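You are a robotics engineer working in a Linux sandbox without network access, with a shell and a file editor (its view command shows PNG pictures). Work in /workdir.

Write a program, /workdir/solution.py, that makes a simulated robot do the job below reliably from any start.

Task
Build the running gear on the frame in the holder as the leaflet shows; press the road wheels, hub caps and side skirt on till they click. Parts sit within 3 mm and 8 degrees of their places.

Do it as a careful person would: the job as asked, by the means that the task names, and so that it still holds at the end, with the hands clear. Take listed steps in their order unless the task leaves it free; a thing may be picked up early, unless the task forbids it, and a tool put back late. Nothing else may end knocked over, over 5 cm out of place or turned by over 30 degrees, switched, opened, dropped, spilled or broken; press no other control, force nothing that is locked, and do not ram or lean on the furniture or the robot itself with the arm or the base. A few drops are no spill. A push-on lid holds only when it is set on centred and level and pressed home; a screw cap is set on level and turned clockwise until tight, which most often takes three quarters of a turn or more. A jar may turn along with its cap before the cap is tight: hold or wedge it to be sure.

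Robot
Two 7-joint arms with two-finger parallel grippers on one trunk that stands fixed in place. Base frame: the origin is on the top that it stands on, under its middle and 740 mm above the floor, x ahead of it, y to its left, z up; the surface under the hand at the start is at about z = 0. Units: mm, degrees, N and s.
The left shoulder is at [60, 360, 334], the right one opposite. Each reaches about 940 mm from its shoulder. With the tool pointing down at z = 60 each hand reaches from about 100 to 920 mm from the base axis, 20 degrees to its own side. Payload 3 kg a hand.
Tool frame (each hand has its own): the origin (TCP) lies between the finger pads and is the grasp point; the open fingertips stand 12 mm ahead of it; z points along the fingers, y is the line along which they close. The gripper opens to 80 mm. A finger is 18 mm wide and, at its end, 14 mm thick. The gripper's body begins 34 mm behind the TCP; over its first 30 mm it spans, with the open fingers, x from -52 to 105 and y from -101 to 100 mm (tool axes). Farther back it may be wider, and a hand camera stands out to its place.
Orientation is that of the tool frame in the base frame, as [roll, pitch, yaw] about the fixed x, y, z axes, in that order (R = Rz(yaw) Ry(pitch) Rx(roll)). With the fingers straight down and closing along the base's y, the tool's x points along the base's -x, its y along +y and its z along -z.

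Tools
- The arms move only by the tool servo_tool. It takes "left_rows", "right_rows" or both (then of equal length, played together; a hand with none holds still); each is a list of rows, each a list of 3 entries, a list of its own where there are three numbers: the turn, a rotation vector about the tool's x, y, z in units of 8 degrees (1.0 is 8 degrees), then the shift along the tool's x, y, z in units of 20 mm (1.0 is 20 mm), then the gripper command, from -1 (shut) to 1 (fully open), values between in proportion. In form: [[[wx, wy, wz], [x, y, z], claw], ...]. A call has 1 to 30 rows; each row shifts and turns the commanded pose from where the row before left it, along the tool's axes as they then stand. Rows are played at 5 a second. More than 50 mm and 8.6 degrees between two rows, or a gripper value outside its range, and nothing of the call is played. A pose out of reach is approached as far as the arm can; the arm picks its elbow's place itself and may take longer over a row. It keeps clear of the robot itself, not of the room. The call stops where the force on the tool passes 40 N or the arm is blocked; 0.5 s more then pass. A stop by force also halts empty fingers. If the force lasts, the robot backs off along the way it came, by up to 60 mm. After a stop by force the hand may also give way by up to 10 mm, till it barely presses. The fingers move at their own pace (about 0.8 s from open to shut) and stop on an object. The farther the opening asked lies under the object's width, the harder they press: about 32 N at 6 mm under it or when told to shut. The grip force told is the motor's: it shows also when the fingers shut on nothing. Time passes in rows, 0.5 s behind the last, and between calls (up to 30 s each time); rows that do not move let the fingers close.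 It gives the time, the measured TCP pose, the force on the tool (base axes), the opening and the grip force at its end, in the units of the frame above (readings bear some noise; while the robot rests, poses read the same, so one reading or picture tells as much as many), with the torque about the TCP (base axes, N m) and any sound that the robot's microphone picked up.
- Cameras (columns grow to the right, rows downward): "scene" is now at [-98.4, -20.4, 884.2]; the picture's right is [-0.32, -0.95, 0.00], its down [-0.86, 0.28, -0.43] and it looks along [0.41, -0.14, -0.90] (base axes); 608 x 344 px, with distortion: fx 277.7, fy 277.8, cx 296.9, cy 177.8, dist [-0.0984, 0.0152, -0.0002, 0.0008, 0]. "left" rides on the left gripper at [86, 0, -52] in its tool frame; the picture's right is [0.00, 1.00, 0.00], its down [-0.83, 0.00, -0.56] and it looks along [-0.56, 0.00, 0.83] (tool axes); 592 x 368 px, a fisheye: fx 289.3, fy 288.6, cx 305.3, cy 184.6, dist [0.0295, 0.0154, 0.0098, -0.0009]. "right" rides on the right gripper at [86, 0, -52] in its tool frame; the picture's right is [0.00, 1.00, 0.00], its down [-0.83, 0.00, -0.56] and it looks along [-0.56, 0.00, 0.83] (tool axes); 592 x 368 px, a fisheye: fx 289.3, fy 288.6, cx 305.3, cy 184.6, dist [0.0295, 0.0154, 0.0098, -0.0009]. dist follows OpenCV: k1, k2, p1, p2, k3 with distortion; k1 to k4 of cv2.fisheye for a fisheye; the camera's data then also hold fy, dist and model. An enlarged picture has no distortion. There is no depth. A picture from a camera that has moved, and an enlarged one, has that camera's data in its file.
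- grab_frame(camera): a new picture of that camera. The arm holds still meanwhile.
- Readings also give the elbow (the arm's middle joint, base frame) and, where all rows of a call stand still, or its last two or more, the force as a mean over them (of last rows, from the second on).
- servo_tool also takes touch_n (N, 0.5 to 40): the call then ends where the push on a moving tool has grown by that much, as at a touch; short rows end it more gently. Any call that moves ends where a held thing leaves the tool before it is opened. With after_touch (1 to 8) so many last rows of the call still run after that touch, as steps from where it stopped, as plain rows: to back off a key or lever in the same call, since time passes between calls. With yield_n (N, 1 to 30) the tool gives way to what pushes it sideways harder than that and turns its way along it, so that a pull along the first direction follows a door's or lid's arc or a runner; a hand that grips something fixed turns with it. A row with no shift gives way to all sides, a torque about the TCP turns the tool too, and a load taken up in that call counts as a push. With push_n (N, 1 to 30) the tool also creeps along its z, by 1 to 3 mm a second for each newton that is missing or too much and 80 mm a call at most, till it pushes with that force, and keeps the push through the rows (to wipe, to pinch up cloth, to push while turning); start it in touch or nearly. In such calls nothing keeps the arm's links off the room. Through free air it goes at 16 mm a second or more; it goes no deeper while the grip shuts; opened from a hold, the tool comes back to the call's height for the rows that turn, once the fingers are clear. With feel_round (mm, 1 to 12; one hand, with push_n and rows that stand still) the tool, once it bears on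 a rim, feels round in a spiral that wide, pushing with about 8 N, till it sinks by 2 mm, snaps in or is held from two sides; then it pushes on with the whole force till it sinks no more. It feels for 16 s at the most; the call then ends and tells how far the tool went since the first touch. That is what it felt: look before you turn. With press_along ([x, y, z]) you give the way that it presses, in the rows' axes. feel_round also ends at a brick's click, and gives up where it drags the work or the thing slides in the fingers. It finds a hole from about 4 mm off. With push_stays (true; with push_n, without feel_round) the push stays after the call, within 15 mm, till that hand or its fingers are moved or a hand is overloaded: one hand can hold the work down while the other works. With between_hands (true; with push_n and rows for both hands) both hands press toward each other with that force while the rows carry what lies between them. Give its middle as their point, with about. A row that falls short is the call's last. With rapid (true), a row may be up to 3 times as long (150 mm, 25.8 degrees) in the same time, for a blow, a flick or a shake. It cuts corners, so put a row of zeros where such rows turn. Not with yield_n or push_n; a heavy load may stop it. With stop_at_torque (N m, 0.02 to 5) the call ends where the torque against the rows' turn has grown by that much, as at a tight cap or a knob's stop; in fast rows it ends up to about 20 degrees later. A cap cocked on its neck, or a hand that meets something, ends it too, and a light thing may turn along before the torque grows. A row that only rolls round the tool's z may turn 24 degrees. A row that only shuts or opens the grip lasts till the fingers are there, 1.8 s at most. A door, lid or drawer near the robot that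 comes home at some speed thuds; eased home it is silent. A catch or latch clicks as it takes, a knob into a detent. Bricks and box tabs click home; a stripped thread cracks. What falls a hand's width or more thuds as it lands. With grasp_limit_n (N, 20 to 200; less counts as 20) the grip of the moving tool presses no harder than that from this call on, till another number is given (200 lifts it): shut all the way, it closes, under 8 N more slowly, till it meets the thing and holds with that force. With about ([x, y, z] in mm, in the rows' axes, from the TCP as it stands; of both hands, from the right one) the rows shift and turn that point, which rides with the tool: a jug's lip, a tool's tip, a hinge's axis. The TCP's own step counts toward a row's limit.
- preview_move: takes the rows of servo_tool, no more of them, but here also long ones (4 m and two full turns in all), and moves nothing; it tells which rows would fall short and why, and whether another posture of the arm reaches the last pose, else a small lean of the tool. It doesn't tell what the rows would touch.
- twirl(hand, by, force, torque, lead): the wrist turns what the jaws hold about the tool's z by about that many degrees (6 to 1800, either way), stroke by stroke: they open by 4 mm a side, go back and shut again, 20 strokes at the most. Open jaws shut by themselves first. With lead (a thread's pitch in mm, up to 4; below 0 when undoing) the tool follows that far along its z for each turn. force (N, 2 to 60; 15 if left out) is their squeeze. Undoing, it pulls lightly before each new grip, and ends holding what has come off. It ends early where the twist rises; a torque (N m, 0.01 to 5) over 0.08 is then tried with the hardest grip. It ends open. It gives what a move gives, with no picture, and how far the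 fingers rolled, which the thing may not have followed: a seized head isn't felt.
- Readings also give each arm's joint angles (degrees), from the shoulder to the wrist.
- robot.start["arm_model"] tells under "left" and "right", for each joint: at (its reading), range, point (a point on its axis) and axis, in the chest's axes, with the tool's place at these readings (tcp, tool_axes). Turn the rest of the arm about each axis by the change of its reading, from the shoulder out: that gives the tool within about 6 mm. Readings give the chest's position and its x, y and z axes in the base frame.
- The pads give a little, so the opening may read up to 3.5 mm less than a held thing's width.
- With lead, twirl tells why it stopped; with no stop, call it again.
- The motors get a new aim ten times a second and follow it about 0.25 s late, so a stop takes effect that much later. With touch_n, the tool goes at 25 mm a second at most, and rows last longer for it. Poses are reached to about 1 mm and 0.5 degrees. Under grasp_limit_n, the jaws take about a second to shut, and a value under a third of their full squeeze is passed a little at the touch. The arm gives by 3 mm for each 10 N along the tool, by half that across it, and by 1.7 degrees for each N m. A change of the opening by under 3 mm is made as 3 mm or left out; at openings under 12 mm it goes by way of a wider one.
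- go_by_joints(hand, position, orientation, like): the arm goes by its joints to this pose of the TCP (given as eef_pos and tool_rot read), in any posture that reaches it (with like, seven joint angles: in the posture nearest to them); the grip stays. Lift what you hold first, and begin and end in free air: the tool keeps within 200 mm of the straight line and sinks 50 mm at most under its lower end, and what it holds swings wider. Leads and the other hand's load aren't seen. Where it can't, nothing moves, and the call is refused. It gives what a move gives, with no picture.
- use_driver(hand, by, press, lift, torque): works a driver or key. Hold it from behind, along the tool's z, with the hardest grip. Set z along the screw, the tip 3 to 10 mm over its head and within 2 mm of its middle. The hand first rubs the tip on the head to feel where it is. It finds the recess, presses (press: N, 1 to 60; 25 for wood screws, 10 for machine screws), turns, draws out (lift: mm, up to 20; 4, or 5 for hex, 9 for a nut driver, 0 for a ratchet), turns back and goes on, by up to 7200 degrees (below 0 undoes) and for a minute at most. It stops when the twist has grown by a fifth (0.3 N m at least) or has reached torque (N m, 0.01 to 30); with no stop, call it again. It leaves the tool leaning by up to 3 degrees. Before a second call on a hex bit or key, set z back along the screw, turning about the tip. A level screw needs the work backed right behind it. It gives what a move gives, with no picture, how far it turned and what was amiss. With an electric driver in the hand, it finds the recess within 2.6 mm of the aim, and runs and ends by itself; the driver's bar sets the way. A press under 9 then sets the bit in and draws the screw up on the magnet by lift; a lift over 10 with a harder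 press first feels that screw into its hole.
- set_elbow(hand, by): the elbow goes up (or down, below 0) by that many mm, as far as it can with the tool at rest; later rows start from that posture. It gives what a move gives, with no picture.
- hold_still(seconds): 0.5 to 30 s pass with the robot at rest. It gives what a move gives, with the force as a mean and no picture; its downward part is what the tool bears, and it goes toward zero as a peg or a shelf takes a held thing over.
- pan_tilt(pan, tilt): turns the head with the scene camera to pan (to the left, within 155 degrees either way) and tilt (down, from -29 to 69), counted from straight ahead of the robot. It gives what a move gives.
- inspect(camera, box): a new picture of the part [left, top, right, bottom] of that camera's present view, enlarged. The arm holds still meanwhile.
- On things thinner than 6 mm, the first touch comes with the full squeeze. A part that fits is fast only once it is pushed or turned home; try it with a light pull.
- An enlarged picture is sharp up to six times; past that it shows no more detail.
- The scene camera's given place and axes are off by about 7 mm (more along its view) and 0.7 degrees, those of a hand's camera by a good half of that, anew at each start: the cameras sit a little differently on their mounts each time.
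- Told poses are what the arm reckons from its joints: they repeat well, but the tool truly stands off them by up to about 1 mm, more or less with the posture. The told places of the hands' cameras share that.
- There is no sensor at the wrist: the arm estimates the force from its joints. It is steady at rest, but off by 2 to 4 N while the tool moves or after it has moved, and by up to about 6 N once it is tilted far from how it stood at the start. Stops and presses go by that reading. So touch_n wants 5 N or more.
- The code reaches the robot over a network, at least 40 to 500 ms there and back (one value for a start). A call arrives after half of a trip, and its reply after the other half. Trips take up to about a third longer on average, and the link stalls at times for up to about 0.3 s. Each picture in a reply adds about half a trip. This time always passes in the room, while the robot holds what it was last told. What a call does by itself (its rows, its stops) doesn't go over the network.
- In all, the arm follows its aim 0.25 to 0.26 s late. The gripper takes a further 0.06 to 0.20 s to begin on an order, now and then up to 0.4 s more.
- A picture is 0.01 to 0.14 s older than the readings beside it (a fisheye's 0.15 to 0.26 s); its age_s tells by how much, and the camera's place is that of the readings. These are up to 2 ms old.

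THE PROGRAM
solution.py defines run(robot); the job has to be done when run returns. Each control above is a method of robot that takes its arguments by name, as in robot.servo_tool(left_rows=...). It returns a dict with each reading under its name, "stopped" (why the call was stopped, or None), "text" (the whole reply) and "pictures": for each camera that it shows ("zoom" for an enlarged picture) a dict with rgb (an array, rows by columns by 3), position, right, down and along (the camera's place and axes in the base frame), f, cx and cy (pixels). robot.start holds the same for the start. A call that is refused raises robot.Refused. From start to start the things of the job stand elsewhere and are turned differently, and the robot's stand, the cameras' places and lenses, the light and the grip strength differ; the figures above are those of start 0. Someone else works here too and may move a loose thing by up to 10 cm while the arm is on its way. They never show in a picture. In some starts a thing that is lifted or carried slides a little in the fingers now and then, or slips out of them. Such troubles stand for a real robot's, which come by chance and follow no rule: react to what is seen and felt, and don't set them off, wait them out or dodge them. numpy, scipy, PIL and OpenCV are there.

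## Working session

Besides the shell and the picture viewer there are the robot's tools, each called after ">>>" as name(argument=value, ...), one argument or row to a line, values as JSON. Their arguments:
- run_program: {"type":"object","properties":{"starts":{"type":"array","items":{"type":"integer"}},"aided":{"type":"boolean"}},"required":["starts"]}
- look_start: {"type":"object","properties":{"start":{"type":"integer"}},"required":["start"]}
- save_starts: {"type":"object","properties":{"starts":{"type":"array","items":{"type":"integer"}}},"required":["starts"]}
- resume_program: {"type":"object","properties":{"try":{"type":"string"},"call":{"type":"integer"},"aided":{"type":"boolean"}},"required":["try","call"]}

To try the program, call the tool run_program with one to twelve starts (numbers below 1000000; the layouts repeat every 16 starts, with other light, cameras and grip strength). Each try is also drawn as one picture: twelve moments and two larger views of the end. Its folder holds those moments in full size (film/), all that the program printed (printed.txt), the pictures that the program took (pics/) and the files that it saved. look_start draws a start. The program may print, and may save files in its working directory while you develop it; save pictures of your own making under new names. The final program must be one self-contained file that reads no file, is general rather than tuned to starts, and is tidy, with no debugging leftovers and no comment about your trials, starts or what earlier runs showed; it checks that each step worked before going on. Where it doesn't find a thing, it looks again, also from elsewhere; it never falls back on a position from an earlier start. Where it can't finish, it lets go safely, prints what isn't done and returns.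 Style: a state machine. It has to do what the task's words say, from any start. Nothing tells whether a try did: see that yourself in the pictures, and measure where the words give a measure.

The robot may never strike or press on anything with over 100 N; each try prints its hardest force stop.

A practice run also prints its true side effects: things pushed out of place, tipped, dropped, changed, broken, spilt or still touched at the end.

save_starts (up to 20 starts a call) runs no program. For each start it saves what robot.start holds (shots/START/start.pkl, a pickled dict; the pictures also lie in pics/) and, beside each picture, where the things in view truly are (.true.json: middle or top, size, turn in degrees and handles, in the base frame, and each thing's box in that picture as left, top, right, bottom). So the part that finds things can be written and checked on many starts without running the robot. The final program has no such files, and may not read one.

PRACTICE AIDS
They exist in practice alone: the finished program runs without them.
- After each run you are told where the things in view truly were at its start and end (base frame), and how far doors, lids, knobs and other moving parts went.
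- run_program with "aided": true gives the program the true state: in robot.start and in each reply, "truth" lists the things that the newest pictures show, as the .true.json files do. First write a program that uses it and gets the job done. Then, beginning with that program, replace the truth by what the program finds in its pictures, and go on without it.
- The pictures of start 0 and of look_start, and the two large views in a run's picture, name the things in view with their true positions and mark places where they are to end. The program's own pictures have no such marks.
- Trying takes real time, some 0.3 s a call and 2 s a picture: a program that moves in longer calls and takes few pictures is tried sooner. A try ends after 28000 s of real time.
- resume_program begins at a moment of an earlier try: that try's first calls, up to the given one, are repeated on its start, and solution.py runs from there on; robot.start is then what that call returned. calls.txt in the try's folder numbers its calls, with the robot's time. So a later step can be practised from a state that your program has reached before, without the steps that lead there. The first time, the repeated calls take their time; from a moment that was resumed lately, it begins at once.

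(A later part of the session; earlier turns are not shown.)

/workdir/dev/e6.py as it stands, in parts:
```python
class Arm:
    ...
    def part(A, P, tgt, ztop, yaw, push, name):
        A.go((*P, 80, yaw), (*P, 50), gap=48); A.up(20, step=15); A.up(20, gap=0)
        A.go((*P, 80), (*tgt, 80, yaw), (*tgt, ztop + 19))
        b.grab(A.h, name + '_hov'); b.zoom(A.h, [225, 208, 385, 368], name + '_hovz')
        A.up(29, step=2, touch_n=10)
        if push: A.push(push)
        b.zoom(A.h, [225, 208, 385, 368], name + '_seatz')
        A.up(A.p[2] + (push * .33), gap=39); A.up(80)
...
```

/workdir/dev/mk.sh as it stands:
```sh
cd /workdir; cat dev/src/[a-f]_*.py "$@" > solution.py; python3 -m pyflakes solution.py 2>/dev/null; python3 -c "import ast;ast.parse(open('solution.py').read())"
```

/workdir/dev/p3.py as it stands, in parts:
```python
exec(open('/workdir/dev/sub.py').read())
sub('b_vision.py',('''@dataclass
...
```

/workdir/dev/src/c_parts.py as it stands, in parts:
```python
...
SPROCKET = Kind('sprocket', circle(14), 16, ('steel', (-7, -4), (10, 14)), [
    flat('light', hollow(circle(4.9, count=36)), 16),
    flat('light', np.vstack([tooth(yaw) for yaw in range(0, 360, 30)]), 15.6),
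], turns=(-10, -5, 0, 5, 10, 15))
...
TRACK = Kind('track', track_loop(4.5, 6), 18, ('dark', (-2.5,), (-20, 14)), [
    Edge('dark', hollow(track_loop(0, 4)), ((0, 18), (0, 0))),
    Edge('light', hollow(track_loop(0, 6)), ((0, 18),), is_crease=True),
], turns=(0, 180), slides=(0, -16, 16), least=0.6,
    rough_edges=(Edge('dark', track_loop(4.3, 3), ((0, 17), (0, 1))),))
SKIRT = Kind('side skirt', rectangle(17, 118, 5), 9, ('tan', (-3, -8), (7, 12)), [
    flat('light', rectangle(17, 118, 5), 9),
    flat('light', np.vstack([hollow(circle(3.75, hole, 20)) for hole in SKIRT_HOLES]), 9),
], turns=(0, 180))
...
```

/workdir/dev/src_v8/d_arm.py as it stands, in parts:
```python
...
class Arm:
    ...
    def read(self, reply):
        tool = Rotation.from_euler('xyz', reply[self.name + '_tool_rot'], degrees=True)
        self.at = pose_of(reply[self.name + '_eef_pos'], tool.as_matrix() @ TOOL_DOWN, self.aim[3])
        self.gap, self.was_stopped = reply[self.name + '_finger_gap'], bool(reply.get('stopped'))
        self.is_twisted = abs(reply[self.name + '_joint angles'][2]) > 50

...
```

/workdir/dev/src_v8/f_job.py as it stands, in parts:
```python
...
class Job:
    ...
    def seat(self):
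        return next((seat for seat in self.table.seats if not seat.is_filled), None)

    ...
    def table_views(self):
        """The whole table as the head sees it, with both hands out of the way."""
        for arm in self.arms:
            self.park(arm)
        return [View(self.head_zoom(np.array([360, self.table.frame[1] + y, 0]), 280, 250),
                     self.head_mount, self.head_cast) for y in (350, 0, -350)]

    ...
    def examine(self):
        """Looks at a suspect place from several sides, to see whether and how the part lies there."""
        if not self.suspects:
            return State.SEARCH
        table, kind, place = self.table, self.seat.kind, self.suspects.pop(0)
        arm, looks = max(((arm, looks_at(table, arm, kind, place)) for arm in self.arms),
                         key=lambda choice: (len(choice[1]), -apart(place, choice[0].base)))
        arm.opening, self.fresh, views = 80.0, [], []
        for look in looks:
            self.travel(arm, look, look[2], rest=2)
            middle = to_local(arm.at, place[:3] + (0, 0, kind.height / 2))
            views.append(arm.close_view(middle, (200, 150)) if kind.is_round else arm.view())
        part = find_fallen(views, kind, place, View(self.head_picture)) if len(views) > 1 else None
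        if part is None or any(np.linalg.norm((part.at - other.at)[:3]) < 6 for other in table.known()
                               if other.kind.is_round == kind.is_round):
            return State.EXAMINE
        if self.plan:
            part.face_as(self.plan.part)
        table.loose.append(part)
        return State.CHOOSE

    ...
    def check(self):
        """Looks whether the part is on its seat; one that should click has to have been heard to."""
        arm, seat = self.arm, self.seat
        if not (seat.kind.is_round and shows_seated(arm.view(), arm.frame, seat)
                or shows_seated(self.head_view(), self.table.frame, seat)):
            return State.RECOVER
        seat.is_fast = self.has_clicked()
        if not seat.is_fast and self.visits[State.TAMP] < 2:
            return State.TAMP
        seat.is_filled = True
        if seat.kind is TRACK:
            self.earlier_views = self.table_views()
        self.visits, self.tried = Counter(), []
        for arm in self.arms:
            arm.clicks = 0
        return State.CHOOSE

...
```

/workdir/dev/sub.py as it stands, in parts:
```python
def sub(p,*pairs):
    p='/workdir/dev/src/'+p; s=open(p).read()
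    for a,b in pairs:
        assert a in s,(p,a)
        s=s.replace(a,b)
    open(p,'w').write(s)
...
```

```bash
cd /workdir && cat > /tmp/e3.py <<'E'
exec(open('/workdir/dev/sub.py').read())
sub('f_job.py',
("np.linalg.norm((part.at - other.at)[:3]) < 6 for other","np.linalg.norm((part.at - other.at)[:3]) < 10 for other"),
("""        if seat.kind is TRACK:
            self.earlier_views = self.table_views()
""","""        if self.seat and self.seat.kind in (SPROCKET, SKIRT):  # their colours are like the built-in parts'
            self.earlier_views = self.table_views()
"""))
E
python3 /tmp/e3.py; awk 'length>108' dev/src/*.py; cat /tmp/cfg.py; printf '\nSEED = 11\nCHANCE = lambda kind: 1.0 if kind is SPROCKET else 0.5 if kind is CAP else 0.1 if kind is WHEEL else 0\n' > /tmp/cfg.py; sh dev/mk.sh dev/dbg.py dev/tumble.py /tmp/cfg.py
```

```text
SEED = 311
CHANCE = lambda kind: 0.9 if kind is SPROCKET else 0.3 if kind is IDLER or kind is CAP else 0.08 if kind.is_round else 0
```

>>> run_program(
  starts=[8033,8036,8040,8046],
  aided=true,
)

```text
start 8033: the program ran to its end; ended at 1125 s after 610 calls; force stops 0; side effects: none; picture: runs/058_start8033/film.png
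truly, at the start (base frame, mm): smooth idler middle [423.0, 333.0, 14.0], turned -86.0 degrees; toothed sprocket middle [464.0, -362.0, 14.0], turned -85.0 degrees; moulded track middle [184.0, 42.0, 9.0], turned 93.0 degrees; big road wheel middle [308.0, 254.0, 14.0], turned -86.0 degrees; big road wheel middle [388.0, 259.0, 14.0], turned -86.0 degrees; big road wheel middle [467.0, 264.0, 14.0], turned -86.0 degrees; big road wheel middle [338.0, -301.0, 14.0], turned -85.0 degrees; big road wheel middle [417.0, -294.0, 14.0], turned -85.0 degrees; big road wheel middle [497.0, -287.0, 14.0], turned -85.0 degrees; hub cap middle [343.0, 328.0, 11.0], turned -86.0 degrees; hub cap middle [384.0, -369.0, 11.0], turned -85.0 degrees; side skirt middle [501.0, 15.0, 6.0], turned 98.0 degrees; leaflet middle [650.0, 10.0, 133.0], turned -91.0 degrees; blue kitting tray middle [385.0, 295.0, 7.0], turned -86.0 degrees; track side frame middle [380.0, -10.0, 25.0], turned -90.0 degrees; blue kitting tray middle [421.0, -330.0, 7.0], turned -85.0 degrees
truly, at the end (base frame, mm): smooth idler middle [381.0, 128.0, 23.0], turned -86.0 degrees; toothed sprocket middle [381.0, -149.0, 23.0], turned -133.0 degrees; moulded track middle [375.0, -11.0, 23.0], turned -90.0 degrees; big road wheel middle [369.0, -70.0, 23.0], turned -86.0 degrees; big road wheel middle [369.0, 10.0, 23.0], turned -86.0 degrees; big road wheel middle [369.0, 50.0, 23.0], turned -86.0 degrees; big road wheel middle [369.0, -110.0, 23.0], turned -101.0 degrees; big road wheel middle [369.0, 90.0, 23.0], turned -69.0 degrees; big road wheel middle [369.0, -30.0, 23.0], turned -85.0 degrees; hub cap middle [381.0, -149.0, 37.0], turned -85.0 degrees; hub cap middle [381.0, 129.0, 37.0], turned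 14.0 degrees; side skirt middle [400.0, -10.0, 38.0], turned -90.0 degrees; blue kitting tray middle [421.0, -333.0, 7.0], turned -85.0 degrees
The running gear is complete.

start 8036: the program ran to its end; ended at 1635 s after 833 calls; force stops 0; side effects: none; picture: runs/058_start8036/film.png
truly, at the start (base frame, mm): smooth idler middle [317.0, 344.0, 14.0], turned -70.0 degrees; toothed sprocket middle [482.0, -399.0, 14.0], turned -96.0 degrees; moulded track middle [199.0, -12.0, 10.0], turned 113.0 degrees; big road wheel middle [230.0, 235.0, 14.0], turned -70.0 degrees; big road wheel middle [305.0, 263.0, 14.0], turned -70.0 degrees; big road wheel middle [380.0, 291.0, 14.0], turned -70.0 degrees; big road wheel middle [370.0, -316.0, 14.0], turned -96.0 degrees; big road wheel middle [450.0, -324.0, 14.0], turned -96.0 degrees; big road wheel middle [529.0, -332.0, 14.0], turned -96.0 degrees; hub cap middle [242.0, 316.0, 11.0], turned -70.0 degrees; hub cap middle [402.0, -391.0, 11.0], turned -96.0 degrees; side skirt middle [497.0, 62.0, 6.0], turned -95.0 degrees; leaflet middle [648.0, -10.0, 133.0], turned -90.0 degrees; blue kitting tray middle [292.0, 297.0, 7.0], turned -70.0 degrees; track side frame middle [380.0, -10.0, 25.0], turned -90.0 degrees
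truly, at the end (base frame, mm): smooth idler middle [380.0, 129.0, 23.0], turned -42.0 degrees; toothed sprocket middle [381.0, -148.0, 23.0], turned 152.0 degrees; moulded track middle [199.0, -12.0, 10.0], turned 113.0 degrees; big road wheel middle [368.0, -70.0, 23.0], turned -72.0 degrees; big road wheel middle [368.0, -110.0, 23.0], turned -99.0 degrees; big road wheel middle [369.0, 10.0, 23.0], turned -117.0 degrees; big road wheel middle [369.0, 50.0, 23.0], turned -97.0 degrees; big road wheel middle [369.0, 90.0, 23.0], turned -81.0 degrees; big road wheel middle [368.0, -30.0, 23.0], turned -96.0 degrees; hub cap middle [384.0, -52.0, 19.0], turned -129.0 degrees; side skirt middle [497.0, 62.0, 6.0], turned -95.0 degrees; blue kitting tray middle [445.0, -360.0, 7.0], turned -96.0 degrees
Not done: rear hub cap, track, side skirt

start 8040: the program ran to its end; ended at 810 s after 401 calls; force stops 0; side effects: none; picture: runs/058_start8040/film.png
truly, at the start (base frame, mm): smooth idler middle [339.0, 373.0, 14.0], turned -83.0 degrees; toothed sprocket middle [324.0, -377.0, 14.0], turned -101.0 degrees; moulded track middle [233.0, 3.0, 11.0], turned -92.0 degrees; big road wheel middle [229.0, 287.0, 14.0], turned -83.0 degrees; big road wheel middle [309.0, 297.0, 14.0], turned -83.0 degrees; big road wheel middle [388.0, 307.0, 14.0], turned -83.0 degrees; big road wheel middle [221.0, -283.0, 14.0], turned -101.0 degrees; big road wheel middle [299.0, -298.0, 14.0], turned -101.0 degrees; big road wheel middle [378.0, -314.0, 14.0], turned -101.0 degrees; hub cap middle [260.0, 364.0, 11.0], turned -83.0 degrees; side skirt middle [478.0, 73.0, 6.0], turned -94.0 degrees; leaflet middle [642.0, -15.0, 133.0], turned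 -92.0 degrees; blue kitting tray middle [304.0, 333.0, 7.0], turned -83.0 degrees; red tape gun middle [158.0, 704.0, 29.0], turned 10.0 degrees; track side frame middle [380.0, -10.0, 25.0], turned -90.0 degrees
truly, at the end (base frame, mm): smooth idler middle [381.0, 129.0, 23.0], turned -82.0 degrees; toothed sprocket middle [382.0, -149.0, 23.0], turned -111.0 degrees; moulded track middle [374.0, -10.0, 23.0], turned -90.0 degrees; big road wheel middle [369.0, -110.0, 23.0], turned -158.0 degrees; big road wheel middle [369.0, 90.0, 23.0], turned -67.0 degrees; big road wheel middle [369.0, 10.0, 23.0], turned -82.0 degrees; big road wheel middle [369.0, -70.0, 23.0], turned -72.0 degrees; big road wheel middle [369.0, -30.0, 23.0], turned -103.0 degrees; big road wheel middle [369.0, 50.0, 23.0], turned -103.0 degrees; hub cap middle [381.0, 129.0, 37.0], turned -43.0 degrees; hub cap middle [381.0, -149.0, 37.0], turned -16.0 degrees; side skirt middle [400.0, -10.0, 38.0], turned -90.0 degrees
The running gear is complete.

start 8046: the program ran to its end; ended at 983 s after 510 calls; force stops 0; side effects: none; picture: runs/058_start8046/film.png
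truly, at the start (base frame, mm): smooth idler middle [372.0, 355.0, 14.0], turned -97.0 degrees; toothed sprocket middle [325.0, -342.0, 14.0], turned -83.0 degrees; moulded track middle [202.0, 44.0, 10.0], turned -63.0 degrees; big road wheel middle [245.0, 298.0, 14.0], turned -97.0 degrees; big road wheel middle [324.0, 288.0, 14.0], turned -97.0 degrees; big road wheel middle [404.0, 279.0, 14.0], turned -97.0 degrees; big road wheel middle [198.0, -285.0, 14.0], turned -83.0 degrees; big road wheel middle [277.0, -275.0, 14.0], turned -83.0 degrees; big road wheel middle [356.0, -266.0, 14.0], turned -83.0 degrees; hub cap middle [293.0, 365.0, 11.0], turned -97.0 degrees; hub cap middle [246.0, -352.0, 11.0], turned -83.0 degrees; side skirt middle [481.0, 11.0, 6.0], turned -98.0 degrees; leaflet middle [647.0, 53.0, 133.0], turned -91.0 degrees; blue kitting tray middle [328.0, 324.0, 7.0], turned -97.0 degrees; track side frame middle [380.0, -10.0, 25.0], turned -90.0 degrees; red tape gun middle [158.0, 704.0, 29.0], turned 10.0 degrees
truly, at the end (base frame, mm): smooth idler middle [382.0, 129.0, 23.0], turned -97.0 degrees; toothed sprocket middle [382.0, -149.0, 23.0], turned -15.0 degrees; moulded track middle [374.0, -9.0, 23.0], turned -90.0 degrees; big road wheel middle [369.0, -70.0, 23.0], turned -157.0 degrees; big road wheel middle [370.0, 90.0, 23.0], turned 102.0 degrees; big road wheel middle [370.0, 50.0, 23.0], turned -97.0 degrees; big road wheel middle [369.0, -110.0, 23.0], turned -68.0 degrees; big road wheel middle [369.0, -30.0, 23.0], turned -83.0 degrees; big road wheel middle [369.0, 10.0, 23.0], turned -83.0 degrees; hub cap middle [382.0, 129.0, 37.0], turned -101.0 degrees; hub cap middle [381.0, -149.0, 37.0], turned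 -17.0 degrees; side skirt middle [400.0, -10.0, 38.0], turned -90.0 degrees
truly, parts that move: brown parcel box right top flap turns from 90 (shut) to 0 (open) degrees: -0 at the start, -0 to -0 on the way, -0 at the end
The running gear is complete.
```

```bash
cd /workdir; sh dev/mk.sh; for s in 8033 8036 8040 8046; do echo == $s; grep -c "FAKE tumble" runs/058_start$s/log.txt; done; n=$(grep -n "FAKE tumble" runs/058_start8036/log.txt | tail -1 | cut -d: -f1); tail -n +$n runs/058_start8036/log.txt | cut -c1-170 | head -48
```

```text
== 8033
2
== 8036
3
== 8040
1
== 8046
2
      FAKE tumble hub cap from [393.3 -33.7  75.   90.    0.    0. ]
 971.8 #511-513 recover -> HUNT 
 975.8 #513-518 hunt -> EXAMINE [383.4 -50.7  13.    0. ] [371.6 -50.7  13.    0. ] [ 402.8 -391.5    5.8    0. ]
      FAKE truth [384.  -53.   13.5] yaw -39.0 tilt 0
 988.5 #518-525 examine -> CHOOSE hub cap [385.2 -51.4  14.4   0.   -0.    0. ] tilt 0
 999.9 #525-528 choose -> APPROACH front hub cap SEAT right part [241.7 316.    5.9   0. ] start [241.7 316.   20.4 135.    0.    0. ] open 31 room 15.5 end [381.1 129.2 
1005.5 #528-530 approach -> CHOOSE hub [243.6 317.2   5.8]
1005.5 #530-531 choose -> GRASP front hub cap SEAT right part [243.6 317.2   5.8   0. ] start [243.6 317.2  20.3 135.    0.    0. ] open 31 room 15.0 end [381.1 129.2  46
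      #533 {'touch_n': 7.0} pos [243.4 317.4  33.9] F [-1.  -0.9 -0.5] gap 31.0 heard None stop None
      #534 {'touch_n': 7.0} pos [243.1 317.1  20.4] F [-0.9 -0.2  0.1] gap 31.0 heard None stop None
1012.8 #531-535 grasp -> CARRY at [243.1 317.1  20.4 135.2  -0.2   0.2] gap 13.9 tw 0 part-seat [-138.9  187.2  -25.7]
1016.0 #535-536 carry -> ALIGN at [380.2 128.7  61.8  90.1   0.    0.2] gap 13.9 tw 0 part-seat [-1.8 -1.2 15.7]
      fit hub cap guess [   0.     0.   -14.6 -135.     0.     0. ] -> [0.73, -1.05, -14.76, -135.0, -2.67, 0.0] sup 0.89 inview 1.00
      fit hub cap guess [   0.     0.   -14.6 -135.     0.     0. ] -> [0.72, -1.05, -14.76, -135.0, -2.66, 0.0] sup 0.90 inview 1.00
      fit hub cap guess [   0.     0.   -14.6 -135.     6.     0. ] -> [-0.1, -1.03, -14.26, -135.0, 0.79, 0.0] sup 0.89 inview 1.00
      fit hub cap guess [   0.     0.   -14.6 -135.    -6.     0. ] -> [1.48, -1.06, -15.21, -135.0, -5.61, 0.0] sup 0.89 inview 1.00
1022.4 #536-543 align -> INSERT at [380.5 130.7  53.1  90.2  -0.8   0.2] gap 13.9 tw 0 part-seat [-0.5  0.9  7.4]
      #544 {'touch_n': 9} pos [380.9 130.3  51.1] F [-1.5 -0.4  0.9] gap 13.9 heard None stop stopped in row 4 (right hand): the force on the tool changed by as much as w
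      #545 {'push_n': 10, 'feel_round': 3} pos [380.6 129.6  46.2] F [-0.7 -1.2  0.3] gap 13.9 heard snap stop stopped in row 8 (right hand): it sank and bears again, or 
1026.1 #543-545 insert -> PRESS at [380.6 129.6  46.2  90.1  -0.4  -0.1] gap 13.9 tw 0 part-seat [-0.3 -0.3  0.5]
      #546 {'push_n': 16} pos [380.6 130.   46. ] F [-4.6 -7.1 16.5] gap 13.9 heard None stop None
1029.3 #545-547 press -> RELEASE at [380.6 130.   46.   90.1  -0.5  -0.2] gap 13.9 tw 0 part-seat [-0.3  0.1  0.3]
1033.0 #547-550 release -> CHECK at [380.8 129.9  83.6  90.1  -0.5  -0.2] gap 23.1 tw 0
      fit hub cap guess [381.9 129.9  31.5  -0.    0.    0. ] -> [381.57, 130.47, 30.86, -0.0, 0.0, 0.0] sup 0.83 inview 1.00
1033.0 #550-551 check -> CHOOSE at [380.8 129.9  83.6  90.1  -0.5  -0.2] gap 23.1 tw 0
1033.0 #551-552 choose -> APPROACH rear hub cap STAGE right part [385.2 -51.4  14.4   0. ] start [396.6 -51.4  30.6   0.   32.    0. ] open 21 room 1.0 end [ 455.  -223.4
1043.6 #552-553 approach -> GRASP 
      #555 {'touch_n': 7.0} pos [397.1 -51.1  41.4] F [-1.9  1.3  0.6] gap 20.1 heard None stop None
      #556 {'touch_n': 7.0} pos [397.8 -50.7  35.7] F [ 0.8 -0.3 -1. ] gap 20.1 heard None stop stopped in row 4 (right hand): the force on the tool changed by as much as
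      #557 {'touch_n': 7.0} pos [397.5 -50.5  35.8] F [-1.2 -0.4  1.1] gap 19.8 heard None stop stopped in row 2 (right hand): the force on the tool changed by as much as
1048.5 #553-557 grasp -> RECOVER at [397.5 -50.5  35.8   0.   32.   -0.2] gap 19.8 tw 0
1051.0 #557-559 recover -> HUNT 
1058.2 #559-564 hunt -> EXAMINE [383.4 -50.7  13.    0. ] [371.6 -49.2  13.    0. ] [385.2 -51.4  14.4   0. ]
      FAKE truth [384.  -52.   13.5] yaw -39.0 tilt 0
1070.4 #564-571 examine -> CHOOSE hub cap [385.  -50.9  14.5   0.   -0.    0. ] tilt 0
1080.4 #571-574 choose -> APPROACH rear hub cap STAGE right part [385.  -50.9  14.5   0. ] start [396.4 -50.9  30.7   0.   32.    0. ] open 21 room 0.8 end [ 455.  -223.4
1091.8 #574-575 approach -> GRASP 
      #577 {'touch_n': 7.0} pos [395.8 -50.6  43. ] F [-1.1  1.4  0. ] gap 20.8 heard None stop None
      #581 {'touch_n': 7.0} pos [397.5 -50.   36.1] F [ 0.3  1.7 -0.9] gap 20.8 heard None stop stopped in row 4 (right hand): the force on the tool changed by as much as
      #582 {'touch_n': 7.0} pos [397.2 -49.9  36.2] F [-1.   1.8  1. ] gap 20.8 heard None stop stopped in row 2 (right hand): the force on the tool changed by as much as
1099.5 #575-582 grasp -> RECOVER at [397.2 -49.9  36.2   0.   31.8  -0.1] gap 20.8 tw 0
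1102.0 #582-584 recover -> HUNT 
1109.2 #584-589 hunt -> EXAMINE [383.4 -50.7  13.    0. ] [371.6 -49.2  13.    0. ] [385.  -50.9  14.5   0. ]
      FAKE truth [384.  -52.   13.5] yaw -39.0 tilt 0
1121.5 #589-596 examine -> CHOOSE hub cap [384.9 -50.9  14.6   0.   -0.    0. ] tilt 0
1131.8 #596-599 choose -> APPROACH rear hub cap STAGE right part [384.9 -50.9  14.6   0. ] start [396.3 -50.9  30.8   0.   32.    0. ] open 21 room 0.7 end [ 455.  -223.4
1142.8 #599-600 approach -> GRASP 
      #602 {'touch_n': 7.0} pos [396.5 -50.7  42.7] F [-1.1  1.4 -1.4] gap 21.1 heard None stop None
```

```bash
cd /workdir && sh dev/mk.sh && cp -r dev/src dev/src_v9 && cp solution.py dev/solution_v9.py && diff dev/solution_v8.py solution.py; grep -n -i -E "open\(|pickle|truth|FAKE|print\(" solution.py
```

```text
463c463
<     flat('light', circle(13.0), 16),
---
>     flat('light', circle(13.0), 16), flat('tan', circle(13.0), 16),
928a929
>         in_kit = Counter(seat.kind for seat in self.seats)
930,931c931
<                 for at in find(views, kind, area, self.floor, self.wanted()[kind] + 2)
<                 if self.may_lie(kind, at)]
---
>                 for at in find(views, kind, area, self.floor, in_kit[kind] + 2) if self.may_lie(kind, at)]
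933c933
<             only_one = sum(seat.kind is part.kind for seat in self.seats) == 1
---
>             only_one = in_kit[part.kind] == 1
1573c1573
<         if part is None or any(np.linalg.norm((part.at - other.at)[:3]) < 6 for other in table.known()
---
>         if part is None or any(np.linalg.norm((part.at - other.at)[:3]) < 10 for other in table.known()
1795c1795
<         if seat.kind is TRACK:
---
>         if self.seat and self.seat.kind in (SPROCKET, SKIRT):  # their colours are like the built-in parts'
623:def shows_print(view, at):
1338:                print(f'The step {state.name} broke off: {fault}')
1346:        print('Not done: ' + ', '.join(undone) if undone else 'The running gear is complete.')
1723:        if seat.kind is SKIRT and not shows_print(view, composed(arm.at, self.held)):
```

>>> run_program(
  starts=[14400,14401,14402,14403,14404,14405,14406,14408,14409,14410,14411,14412],
)

```text
start 14400: the program ran to its end; ended at 579 s after 359 calls; force stops 0; side effects: none; picture: runs/059_start14400/film.png
truly, at the start (base frame, mm): smooth idler middle [336.0, 248.0, 14.0], turned -92.0 degrees; toothed sprocket middle [428.0, -461.0, 14.0], turned -76.0 degrees; moulded track middle [244.0, -63.0, 11.0], turned 88.0 degrees; big road wheel middle [213.0, 180.0, 14.0], turned -92.0 degrees; big road wheel middle [293.0, 177.0, 14.0], turned -92.0 degrees; big road wheel middle [373.0, 175.0, 14.0], turned -92.0 degrees; big road wheel middle [294.0, -419.0, 14.0], turned -76.0 degrees; big road wheel middle [372.0, -400.0, 14.0], turned -76.0 degrees; big road wheel middle [450.0, -381.0, 14.0], turned -76.0 degrees; hub cap middle [256.0, 251.0, 11.0], turned -92.0 degrees; hub cap middle [350.0, -480.0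, 11.0], turned -76.0 degrees; side skirt middle [487.0, -78.0, 6.0], turned -83.0 degrees; leaflet middle [643.0, -85.0, 133.0], turned -89.0 degrees; blue kitting tray middle [294.0, 213.0, 7.0], turned -92.0 degrees; track side frame middle [380.0, -110.0, 25.0], turned -90.0 degrees
truly, at the end (base frame, mm): smooth idler middle [381.0, 29.0, 23.0], turned -92.0 degrees; toothed sprocket middle [382.0, -248.0, 23.0], turned -80.0 degrees; moulded track middle [375.0, -110.0, 23.0], turned -90.0 degrees; big road wheel middle [369.0, -170.0, 23.0], turned -92.0 degrees; big road wheel middle [369.0, -50.0, 23.0], turned -92.0 degrees; big road wheel middle [369.0, -90.0, 23.0], turned -92.0 degrees; big road wheel middle [369.0, -210.0, 23.0], turned -151.0 degrees; big road wheel middle [369.0, -10.0, 23.0], turned -60.0 degrees; big road wheel middle [369.0, -130.0, 23.0], turned -75.0 degrees; hub cap middle [381.0, -249.0, 37.0], turned -92.0 degrees; hub cap middle [381.0, 29.0, 37.0], turned -92.0 degrees; side skirt middle [400.0, -110.0, 38.0], turned -90.0 degrees; blue kitting tray middle [381.0, -435.0, 7.0], turned -76.0 degrees
The running gear is complete.

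start 14401: the program ran to its end; ended at 622 s after 369 calls; force stops 0; side effects: none; picture: runs/059_start14401/film.png
truly, at the start (base frame, mm): smooth idler middle [423.0, 333.0, 14.0], turned -87.0 degrees; toothed sprocket middle [463.0, -362.0, 14.0], turned -85.0 degrees; moulded track middle [184.0, 42.0, 9.0], turned 93.0 degrees; big road wheel middle [308.0, 254.0, 14.0], turned -87.0 degrees; big road wheel middle [388.0, 259.0, 14.0], turned -87.0 degrees; big road wheel middle [468.0, 264.0, 14.0], turned -87.0 degrees; big road wheel middle [338.0, -301.0, 14.0], turned -85.0 degrees; big road wheel middle [417.0, -294.0, 14.0], turned -85.0 degrees; big road wheel middle [497.0, -287.0, 14.0], turned -85.0 degrees; hub cap middle [343.0, 328.0, 11.0], turned -87.0 degrees; hub cap middle [384.0, -369.0, 11.0], turned -85.0 degrees; side skirt middle [501.0, 15.0, 6.0], turned 98.0 degrees; leaflet middle [650.0, 10.0, 133.0], turned -91.0 degrees; track side frame middle [380.0, -10.0, 25.0], turned -90.0 degrees; blue kitting tray middle [385.0, 295.0, 7.0], turned -87.0 degrees
truly, at the end (base frame, mm): smooth idler middle [381.0, 129.0, 23.0], turned -86.0 degrees; toothed sprocket middle [381.0, -149.0, 23.0], turned -77.0 degrees; moulded track middle [374.0, -10.0, 23.0], turned -90.0 degrees; big road wheel middle [369.0, -70.0, 23.0], turned -86.0 degrees; big road wheel middle [370.0, 10.0, 23.0], turned -86.0 degrees; big road wheel middle [370.0, 50.0, 23.0], turned -86.0 degrees; big road wheel middle [369.0, -110.0, 23.0], turned -101.0 degrees; big road wheel middle [370.0, 90.0, 23.0], turned -68.0 degrees; big road wheel middle [369.0, -30.0, 23.0], turned -84.0 degrees; hub cap middle [382.0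, 129.0, 37.0], turned -85.0 degrees; hub cap middle [381.0, -149.0, 37.0], turned -85.0 degrees; side skirt middle [400.0, -10.0, 38.0], turned -90.0 degrees; blue kitting tray middle [420.0, -330.0, 7.0], turned -85.0 degrees
The running gear is complete.

start 14402: the program ran to its end; ended at 546 s after 340 calls; force stops 0; side effects: none; picture: runs/059_start14402/film.png
truly, at the start (base frame, mm): smooth idler middle [398.0, 272.0, 14.0], turned -112.0 degrees; toothed sprocket middle [515.0, -436.0, 14.0], turned -87.0 degrees; moulded track middle [132.0, -104.0, 9.0], turned -97.0 degrees; big road wheel middle [259.0, 250.0, 14.0], turned -112.0 degrees; big road wheel middle [334.0, 220.0, 14.0], turned -112.0 degrees; big road wheel middle [408.0, 191.0, 14.0], turned -112.0 degrees; big road wheel middle [391.0, -370.0, 14.0], turned -87.0 degrees; big road wheel middle [471.0, -366.0, 14.0], turned -87.0 degrees; big road wheel middle [551.0, -362.0, 14.0], turned -87.0 degrees; hub cap middle [323.0, 302.0, 11.0], turned -112.0 degrees; hub cap middle [435.0, -440.0, 11.0], turned -87.0 degrees; side skirt middle [465.0, -63.0, 6.0], turned -82.0 degrees; leaflet middle [648.0, -59.0, 133.0], turned -92.0 degrees; blue kitting tray middle [347.0, 254.0, 7.0], turned -112.0 degrees; track side frame middle [380.0, -60.0, 25.0], turned -90.0 degrees; blue kitting tray middle [473.0, -402.0, 7.0], turned -87.0 degrees
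truly, at the end (base frame, mm): smooth idler middle [381.0, 79.0, 23.0], turned -107.0 degrees; toothed sprocket middle [381.0, -199.0, 23.0], turned -81.0 degrees; moulded track middle [375.0, -61.0, 23.0], turned -90.0 degrees; big road wheel middle [369.0, -160.0, 23.0], turned -126.0 degrees; big road wheel middle [369.0, -40.0, 23.0], turned -111.0 degrees; big road wheel middle [369.0, 0.0, 23.0], turned -111.0 degrees; big road wheel middle [369.0, 40.0, 23.0], turned -71.0 degrees; big road wheel middle [369.0, -80.0, 23.0], turned -86.0 degrees; big road wheel middle [369.0, -120.0, 23.0], turned -87.0 degrees; hub cap middle [381.0, -199.0, 37.0], turned -132.0 degrees; hub cap middle [381.0, 79.0, 37.0], turned -85.0 degrees; side skirt middle [400.0, -60.0, 38.0], turned -90.0 degrees
The running gear is complete.

start 14403: the program ran to its end; ended at 565 s after 345 calls; force stops 0; side effects: none; picture: runs/059_start14403/film.png
truly, at the start (base frame, mm): smooth idler middle [466.0, 369.0, 14.0], turned -82.0 degrees; toothed sprocket middle [420.0, -396.0, 14.0], turned -86.0 degrees; moulded track middle [130.0, -7.0, 9.0], turned -81.0 degrees; big road wheel middle [357.0, 282.0, 14.0], turned -82.0 degrees; big road wheel middle [436.0, 293.0, 14.0], turned -82.0 degrees; big road wheel middle [515.0, 303.0, 14.0], turned -82.0 degrees; big road wheel middle [295.0, -332.0, 14.0], turned -86.0 degrees; big road wheel middle [375.0, -327.0, 14.0], turned -86.0 degrees; big road wheel middle [455.0, -322.0, 14.0], turned -86.0 degrees; hub cap middle [387.0, 359.0, 11.0], turned -82.0 degrees; hub cap middle [340.0, -401.0, 11.0], turned -86.0 degrees; side skirt middle [284.0, 13.0, 6.0], turned -84.0 degrees;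 leaflet middle [644.0, -17.0, 133.0], turned -89.0 degrees; track side frame middle [380.0, -10.0, 25.0], turned -90.0 degrees; blue kitting tray middle [431.0, 328.0, 7.0], turned -82.0 degrees
truly, at the end (base frame, mm): smooth idler middle [381.0, 129.0, 23.0], turned -66.0 degrees; toothed sprocket middle [381.0, -148.0, 23.0], turned -42.0 degrees; moulded track middle [375.0, -8.0, 23.0], turned -90.0 degrees; big road wheel middle [369.0, 10.0, 23.0], turned -82.0 degrees; big road wheel middle [369.0, 50.0, 23.0], turned -82.0 degrees; big road wheel middle [369.0, 90.0, 23.0], turned -59.0 degrees; big road wheel middle [369.0, -110.0, 23.0], turned -102.0 degrees; big road wheel middle [369.0, -30.0, 23.0], turned -86.0 degrees; big road wheel middle [369.0, -70.0, 23.0], turned -86.0 degrees; hub cap middle [381.0, 129.0, 37.0], turned -81.0 degrees; hub cap middle [381.0, -149.0, 37.0], turned -104.0 degrees; side skirt middle [400.0, -10.0, 38.0], turned -90.0 degrees; blue kitting tray middle [378.0, -363.0, 7.0], turned -86.0 degrees
The running gear is complete.

start 14404: the program ran to its end; ended at 535 s after 345 calls; force stops 0; side effects: none; picture: runs/059_start14404/film.png
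truly, at the start (base frame, mm): smooth idler middle [317.0, 344.0, 14.0], turned -70.0 degrees; toothed sprocket middle [482.0, -399.0, 14.0], turned -96.0 degrees; moulded track middle [199.0, -12.0, 10.0], turned 113.0 degrees; big road wheel middle [230.0, 235.0, 14.0], turned -70.0 degrees; big road wheel middle [305.0, 263.0, 14.0], turned -70.0 degrees; big road wheel middle [380.0, 291.0, 14.0], turned -70.0 degrees; big road wheel middle [370.0, -316.0, 14.0], turned -96.0 degrees; big road wheel middle [450.0, -324.0, 14.0], turned -96.0 degrees; big road wheel middle [529.0, -332.0, 14.0], turned -96.0 degrees; hub cap middle [242.0, 316.0, 11.0], turned -70.0 degrees; hub cap middle [402.0, -391.0, 11.0], turned -96.0 degrees; side skirt middle [497.0, 62.0, 6.0], turned -95.0 degrees; leaflet middle [648.0, -10.0, 133.0], turned -90.0 degrees; track side frame middle [380.0, -10.0, 25.0], turned -90.0 degrees; blue kitting tray middle [292.0, 297.0, 7.0], turned -70.0 degrees
truly, at the end (base frame, mm): smooth idler middle [381.0, 129.0, 23.0], turned -76.0 degrees; toothed sprocket middle [381.0, -149.0, 23.0], turned -96.0 degrees; moulded track middle [374.0, -10.0, 23.0], turned -90.0 degrees; big road wheel middle [369.0, -70.0, 23.0], turned -73.0 degrees; big road wheel middle [369.0, -110.0, 23.0], turned -98.0 degrees; big road wheel middle [369.0, 10.0, 23.0], turned -70.0 degrees; big road wheel middle [369.0, 50.0, 23.0], turned -113.0 degrees; big road wheel middle [369.0, 90.0, 23.0], turned -81.0 degrees; big road wheel middle [369.0, -30.0, 23.0], turned -96.0 degrees; hub cap middle [381.0, -149.0, 37.0], turned -113.0 degrees; hub cap middle [381.0, 129.0, 37.0], turned -97.0 degrees; side skirt middle [400.0, -10.0, 38.0], turned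 -90.0 degrees; blue kitting tray middle [446.0, -360.0, 7.0], turned -96.0 degrees
The running gear is complete.

start 14405: the program ran to its end; ended at 624 s after 356 calls; force stops 0; side effects: none; picture: runs/059_start14405/film.png
truly, at the start (base frame, mm): smooth idler middle [444.0, 389.0, 14.0], turned -92.0 degrees; toothed sprocket middle [364.0, -421.0, 14.0], turned -120.0 degrees; moulded track middle [231.0, -29.0, 11.0], turned -76.0 degrees; big road wheel middle [322.0, 321.0, 14.0], turned -92.0 degrees; big road wheel middle [402.0, 318.0, 14.0], turned -92.0 degrees; big road wheel middle [482.0, 315.0, 14.0], turned -92.0 degrees; big road wheel middle [296.0, -298.0, 14.0], turned -120.0 degrees; big road wheel middle [365.0, -339.0, 14.0], turned -120.0 degrees; big road wheel middle [435.0, -379.0, 14.0], turned -120.0 degrees; hub cap middle [364.0, 392.0, 11.0], turned -92.0 degrees; hub cap middle [295.0, -381.0, 11.0], turned -120.0 degrees; side skirt middle [464.0, -3.0, 6.0], turned -84.0 degrees; leaflet middle [644.0, -6.0, 133.0], turned -91.0 degrees; blue kitting tray middle [403.0, 354.0, 7.0], turned -92.0 degrees; track side frame middle [380.0, -10.0, 25.0], turned -90.0 degrees
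truly, at the end (base frame, mm): smooth idler middle [382.0, 129.0, 23.0], turned -92.0 degrees; toothed sprocket middle [382.0, -148.0, 23.0], turned -107.0 degrees; moulded track middle [375.0, -9.0, 23.0], turned -90.0 degrees; big road wheel middle [369.0, -70.0, 23.0], turned -92.0 degrees; big road wheel middle [370.0, 50.0, 23.0], turned -93.0 degrees; big road wheel middle [370.0, 90.0, 23.0], turned -76.0 degrees; big road wheel middle [369.0, -110.0, 23.0], turned -150.0 degrees; big road wheel middle [369.0, 10.0, 23.0], turned -120.0 degrees; big road wheel middle [369.0, -30.0, 23.0], turned -135.0 degrees; hub cap middle [382.0, 129.0, 37.0], turned -92.0 degrees; hub cap middle [381.0, -149.0, 37.0], turned -138.0 degrees; side skirt middle [400.0, -10.0, 38.0], turned -90.0 degrees; blue kitting tray middle [403.0, 354.0, 7.0], turned -92.0 degrees; blue kitting tray middle [347.0, -370.0, 7.0], turned -120.0 degrees
The running gear is complete.

start 14406: the program ran to its end; ended at 741 s after 426 calls; force stops 1, the hardest at 40 N; side effects: none; picture: runs/059_start14406/film.png
truly, at the start (base frame, mm): smooth idler middle [454.0, 385.0, 14.0], turned -74.0 degrees; toothed sprocket middle [371.0, -367.0, 14.0], turned -91.0 degrees; moulded track middle [202.0, 4.0, 10.0], turned 90.0 degrees; big road wheel middle [359.0, 283.0, 14.0], turned -74.0 degrees; big road wheel middle [436.0, 305.0, 14.0], turned -74.0 degrees; big road wheel middle [513.0, 326.0, 14.0], turned -74.0 degrees; big road wheel middle [253.0, -293.0, 14.0], turned -91.0 degrees; big road wheel middle [333.0, -294.0, 14.0], turned -91.0 degrees; big road wheel middle [413.0, -296.0, 14.0], turned -91.0 degrees; hub cap middle [377.0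, 363.0, 11.0], turned -74.0 degrees; hub cap middle [291.0, -366.0, 11.0], turned -91.0 degrees; side skirt middle [510.0, -26.0, 6.0], turned -92.0 degrees; leaflet middle [648.0, -10.0, 133.0], turned -90.0 degrees; track side frame middle [380.0, -10.0, 25.0], turned -90.0 degrees; blue kitting tray middle [426.0, 339.0, 7.0], turned -74.0 degrees
truly, at the end (base frame, mm): smooth idler middle [381.0, 128.0, 23.0], turned -75.0 degrees; toothed sprocket middle [381.0, -150.0, 23.0], turned -103.0 degrees; moulded track middle [374.0, -10.0, 23.0], turned -90.0 degrees; big road wheel middle [369.0, 9.0, 23.0], turned -75.0 degrees; big road wheel middle [369.0, 49.0, 23.0], turned -74.0 degrees; big road wheel middle [369.0, 89.0, 23.0], turned -58.0 degrees; big road wheel middle [369.0, -111.0, 23.0], turned -77.0 degrees; big road wheel middle [369.0, -71.0, 23.0], turned -121.0 degrees; big road wheel middle [369.0, -31.0, 23.0], turned -91.0 degrees; hub cap middle [381.0, 128.0, 37.0], turned -74.0 degrees; hub cap middle [381.0, -150.0, 37.0], turned -91.0 degrees; side skirt middle [400.0, -11.0, 38.0], turned -90.0 degrees; blue kitting tray middle [426.0, 339.0, 7.0], turned -74.0 degrees
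The running gear is complete.

start 14408: the program ran to its end; ended at 601 s after 340 calls; force stops 0; side effects: none; picture: runs/059_start14408/film.png
truly, at the start (base frame, mm): smooth idler middle [339.0, 373.0, 14.0], turned -83.0 degrees; toothed sprocket middle [324.0, -377.0, 14.0], turned -101.0 degrees; moulded track middle [233.0, 3.0, 11.0], turned -92.0 degrees; big road wheel middle [229.0, 287.0, 14.0], turned -83.0 degrees; big road wheel middle [309.0, 297.0, 14.0], turned -83.0 degrees; big road wheel middle [388.0, 307.0, 14.0], turned -83.0 degrees; big road wheel middle [221.0, -283.0, 14.0], turned -101.0 degrees; big road wheel middle [299.0, -298.0, 14.0], turned -101.0 degrees; big road wheel middle [378.0, -314.0, 14.0], turned -101.0 degrees; hub cap middle [260.0, 364.0, 11.0], turned -83.0 degrees; hub cap middle [246.0, -361.0, 11.0], turned -101.0 degrees; side skirt middle [478.0, 73.0, 6.0], turned -94.0 degrees; leaflet middle [642.0, -15.0, 133.0], turned -92.0 degrees; track side frame middle [380.0, -10.0, 25.0], turned -90.0 degrees; blue kitting tray middle [304.0, 333.0, 7.0], turned -83.0 degrees; red tape gun middle [158.0, 704.0, 29.0], turned 10.0 degrees
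truly, at the end (base frame, mm): smooth idler middle [382.0, 129.0, 23.0], turned -82.0 degrees; toothed sprocket middle [382.0, -149.0, 23.0], turned -97.0 degrees; moulded track middle [375.0, -10.0, 23.0], turned -90.0 degrees; big road wheel middle [369.0, -110.0, 23.0], turned -128.0 degrees; big road wheel middle [369.0, 90.0, 23.0], turned -66.0 degrees; big road wheel middle [369.0, 10.0, 23.0], turned -77.0 degrees; big road wheel middle [369.0, -70.0, 23.0], turned -73.0 degrees; big road wheel middle [369.0, -30.0, 23.0], turned -103.0 degrees; big road wheel middle [369.0, 50.0, 23.0], turned -105.0 degrees; hub cap middle [381.0, 129.0, 37.0], turned -133.0 degrees; hub cap middle [381.0, -149.0, 37.0], turned -44.0 degrees; side skirt middle [400.0, -10.0, 38.0], turned -90.0 degrees
The running gear is complete.

start 14409: the program ran to its end; ended at 659 s after 392 calls; force stops 0; side effects: none; picture: runs/059_start14409/film.png
truly, at the start (base frame, mm): smooth idler middle [356.0, 362.0, 14.0], turned -69.0 degrees; toothed sprocket middle [408.0, -406.0, 14.0], turned -92.0 degrees; moulded track middle [230.0, -55.0, 11.0], turned -92.0 degrees; big road wheel middle [271.0, 251.0, 14.0], turned -69.0 degrees; big road wheel middle [346.0, 280.0, 14.0], turned -69.0 degrees; big road wheel middle [420.0, 309.0, 14.0], turned -69.0 degrees; big road wheel middle [291.0, -330.0, 14.0], turned -92.0 degrees; big road wheel middle [371.0, -333.0, 14.0], turned -92.0 degrees; big road wheel middle [451.0, -335.0, 14.0], turned -92.0 degrees; hub cap middle [282.0, 332.0, 11.0], turned -69.0 degrees; side skirt middle [495.0, 37.0, 6.0], turned 88.0 degrees; leaflet middle [650.0, -41.0, 133.0], turned -90.0 degrees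; blue kitting tray middle [332.0, 313.0, 7.0], turned -69.0 degrees; track side frame middle [380.0, -10.0, 25.0], turned -90.0 degrees
truly, at the end (base frame, mm): smooth idler middle [381.0, 129.0, 23.0], turned -69.0 degrees; toothed sprocket middle [381.0, -149.0, 23.0], turned -95.0 degrees; moulded track middle [374.0, -9.0, 23.0], turned -90.0 degrees; big road wheel middle [369.0, -70.0, 23.0], turned -72.0 degrees; big road wheel middle [369.0, 90.0, 23.0], turned -54.0 degrees; big road wheel middle [369.0, 50.0, 23.0], turned -69.0 degrees; big road wheel middle [369.0, -110.0, 23.0], turned -108.0 degrees; big road wheel middle [369.0, 10.0, 23.0], turned -104.0 degrees; big road wheel middle [369.0, -30.0, 23.0], turned -92.0 degrees; hub cap middle [381.0, 129.0, 37.0], turned -73.0 degrees; hub cap middle [381.0, -149.0, 37.0], turned -122.0 degrees; side skirt middle [400.0, -10.0, 38.0], turned -90.0 degrees; blue kitting tray middle [370.0, -369.0, 7.0], turned -92.0 degrees
The running gear is complete.

start 14410: the program ran to its end; ended at 655 s after 371 calls; force stops 0; side effects: none; picture: runs/059_start14410/film.png
truly, at the start (base frame, mm): smooth idler middle [437.0, 356.0, 14.0], turned -100.0 degrees; toothed sprocket middle [315.0, -369.0, 14.0], turned -93.0 degrees; moulded track middle [120.0, 72.0, 9.0], turned 85.0 degrees; big road wheel middle [306.0, 307.0, 14.0], turned -100.0 degrees; big road wheel middle [385.0, 292.0, 14.0], turned -100.0 degrees; big road wheel middle [463.0, 277.0, 14.0], turned -100.0 degrees; big road wheel middle [199.0, -290.0, 14.0], turned -93.0 degrees; big road wheel middle [279.0, -295.0, 14.0], turned -93.0 degrees; big road wheel middle [359.0, -300.0, 14.0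], turned -93.0 degrees; hub cap middle [359.0, 370.0, 11.0], turned -100.0 degrees; hub cap middle [235.0, -364.0, 11.0], turned -93.0 degrees; side skirt middle [427.0, -96.0, 6.0], turned 104.0 degrees; leaflet middle [597.0, -30.0, 133.0], turned -92.0 degrees; blue kitting tray middle [391.0, 327.0, 7.0], turned -100.0 degrees; track side frame middle [330.0, -10.0, 25.0], turned -90.0 degrees
truly, at the end (base frame, mm): smooth idler middle [331.0, 129.0, 23.0], turned -101.0 degrees; toothed sprocket middle [331.0, -149.0, 23.0], turned -96.0 degrees; moulded track middle [325.0, -9.0, 23.0], turned -90.0 degrees; big road wheel middle [319.0, -70.0, 23.0], turned -101.0 degrees; big road wheel middle [319.0, 50.0, 23.0], turned -104.0 degrees; big road wheel middle [319.0, 90.0, 23.0], turned -88.0 degrees; big road wheel middle [319.0, -110.0, 23.0], turned -79.0 degrees; big road wheel middle [319.0, -30.0, 23.0], turned -94.0 degrees; big road wheel middle [319.0, 10.0, 23.0], turned -107.0 degrees; hub cap middle [331.0, 129.0, 37.0], turned -105.0 degrees; hub cap middle [331.0, -149.0, 37.0], turned -35.0 degrees; side skirt middle [350.0, -10.0, 38.0], turned -90.0 degrees; blue kitting tray middle [391.0, 327.0, 7.0], turned -100.0 degrees
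The running gear is complete.

start 14411: the program ran to its end; ended at 655 s after 368 calls; force stops 0; side effects: none; picture: runs/059_start14411/film.png
truly, at the start (base frame, mm): smooth idler middle [395.0, 376.0, 14.0], turned -85.0 degrees; toothed sprocket middle [443.0, -406.0, 14.0], turned -101.0 degrees; moulded track middle [191.0, 50.0, 10.0], turned -88.0 degrees; big road wheel middle [281.0, 294.0, 14.0], turned -85.0 degrees; big road wheel middle [361.0, 301.0, 14.0], turned -85.0 degrees; big road wheel middle [441.0, 307.0, 14.0], turned -85.0 degrees; big road wheel middle [340.0, -311.0, 14.0], turned -101.0 degrees; big road wheel middle [418.0, -327.0, 14.0], turned -101.0 degrees; big road wheel middle [497.0, -343.0, 14.0], turned -101.0 degrees; hub cap middle [315.0, 369.0, 11.0], turned -85.0 degrees; hub cap middle [365.0, -390.0, 11.0], turned -101.0 degrees; side skirt middle [488.0, -75.0, 6.0], turned -93.0 degrees; leaflet middle [639.0, 7.0, 133.0], turned -92.0 degrees; track side frame middle [380.0, -10.0, 25.0], turned -90.0 degrees; blue kitting tray middle [358.0, 336.0, 7.0], turned -85.0 degrees
truly, at the end (base frame, mm): smooth idler middle [381.0, 129.0, 23.0], turned -86.0 degrees; toothed sprocket middle [381.0, -149.0, 23.0], turned -100.0 degrees; moulded track middle [374.0, -10.0, 23.0], turned -90.0 degrees; big road wheel middle [369.0, -110.0, 23.0], turned -100.0 degrees; big road wheel middle [369.0, 10.0, 23.0], turned -85.0 degrees; big road wheel middle [369.0, 50.0, 23.0], turned -84.0 degrees; big road wheel middle [369.0, -70.0, 23.0], turned -103.0 degrees; big road wheel middle [369.0, 90.0, 23.0], turned -87.0 degrees; big road wheel middle [369.0, -30.0, 23.0], turned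 -103.0 degrees; hub cap middle [381.0, -149.0, 37.0], turned -84.0 degrees; hub cap middle [381.0, 129.0, 37.0], turned -104.0 degrees; side skirt middle [400.0, -10.0, 38.0], turned -90.0 degrees; blue kitting tray middle [411.0, -363.0, 7.0], turned -101.0 degrees; blue kitting tray middle [358.0, 336.0, 7.0], turned -85.0 degrees
The running gear is complete.

start 14412: the program ran to its end; ended at 590 s after 346 calls; force stops 0; side effects: none; picture: runs/059_start14412/film.png
truly, at the start (base frame, mm): smooth idler middle [401.0, 451.0, 14.0], turned -94.0 degrees; toothed sprocket middle [395.0, -309.0, 14.0], turned -105.0 degrees; moulded track middle [266.0, 112.0, 11.0], turned -90.0 degrees; big road wheel middle [276.0, 388.0, 14.0], turned -94.0 degrees; big road wheel middle [356.0, 382.0, 14.0], turned -94.0 degrees; big road wheel middle [435.0, 377.0, 14.0], turned -94.0 degrees; big road wheel middle [297.0, -209.0, 14.0], turned -105.0 degrees; big road wheel middle [375.0, -229.0, 14.0], turned -105.0 degrees; big road wheel middle [452.0, -249.0, 14.0], turned -105.0 degrees; hub cap middle [321.0, 457.0, 11.0], turned -94.0 degrees; side skirt middle [502.0, 18.0, 6.0], turned -85.0 degrees; leaflet middle [649.0, 82.0, 133.0], turned -89.0 degrees; blue kitting tray middle [358.0, 418.0, 7.0], turned -94.0 degrees; track side frame middle [380.0, 90.0, 25.0], turned -90.0 degrees; red tape gun middle [158.0, 804.0, 29.0], turned 10.0 degrees
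truly, at the end (base frame, mm): smooth idler middle [382.0, 229.0, 23.0], turned -94.0 degrees; toothed sprocket middle [382.0, -48.0, 23.0], turned -96.0 degrees; moulded track middle [375.0, 91.0, 23.0], turned -90.0 degrees; big road wheel middle [369.0, -10.0, 23.0], turned -111.0 degrees; big road wheel middle [369.0, 150.0, 23.0], turned -94.0 degrees; big road wheel middle [369.0, 110.0, 23.0], turned -94.0 degrees; big road wheel middle [369.0, 30.0, 23.0], turned -105.0 degrees; big road wheel middle [369.0, 190.0, 23.0], turned -89.0 degrees; big road wheel middle [369.0, 70.0, 23.0], turned -105.0 degrees; hub cap middle [381.0, 229.0, 37.0], turned -95.0 degrees; hub cap middle [381.0, -49.0, 37.0], turned -105.0 degrees; side skirt middle [400.0, 90.0, 38.0], turned -90.0 degrees; blue kitting tray middle [358.0, 418.0, 7.0], turned -94.0 degrees
The running gear is complete.
```

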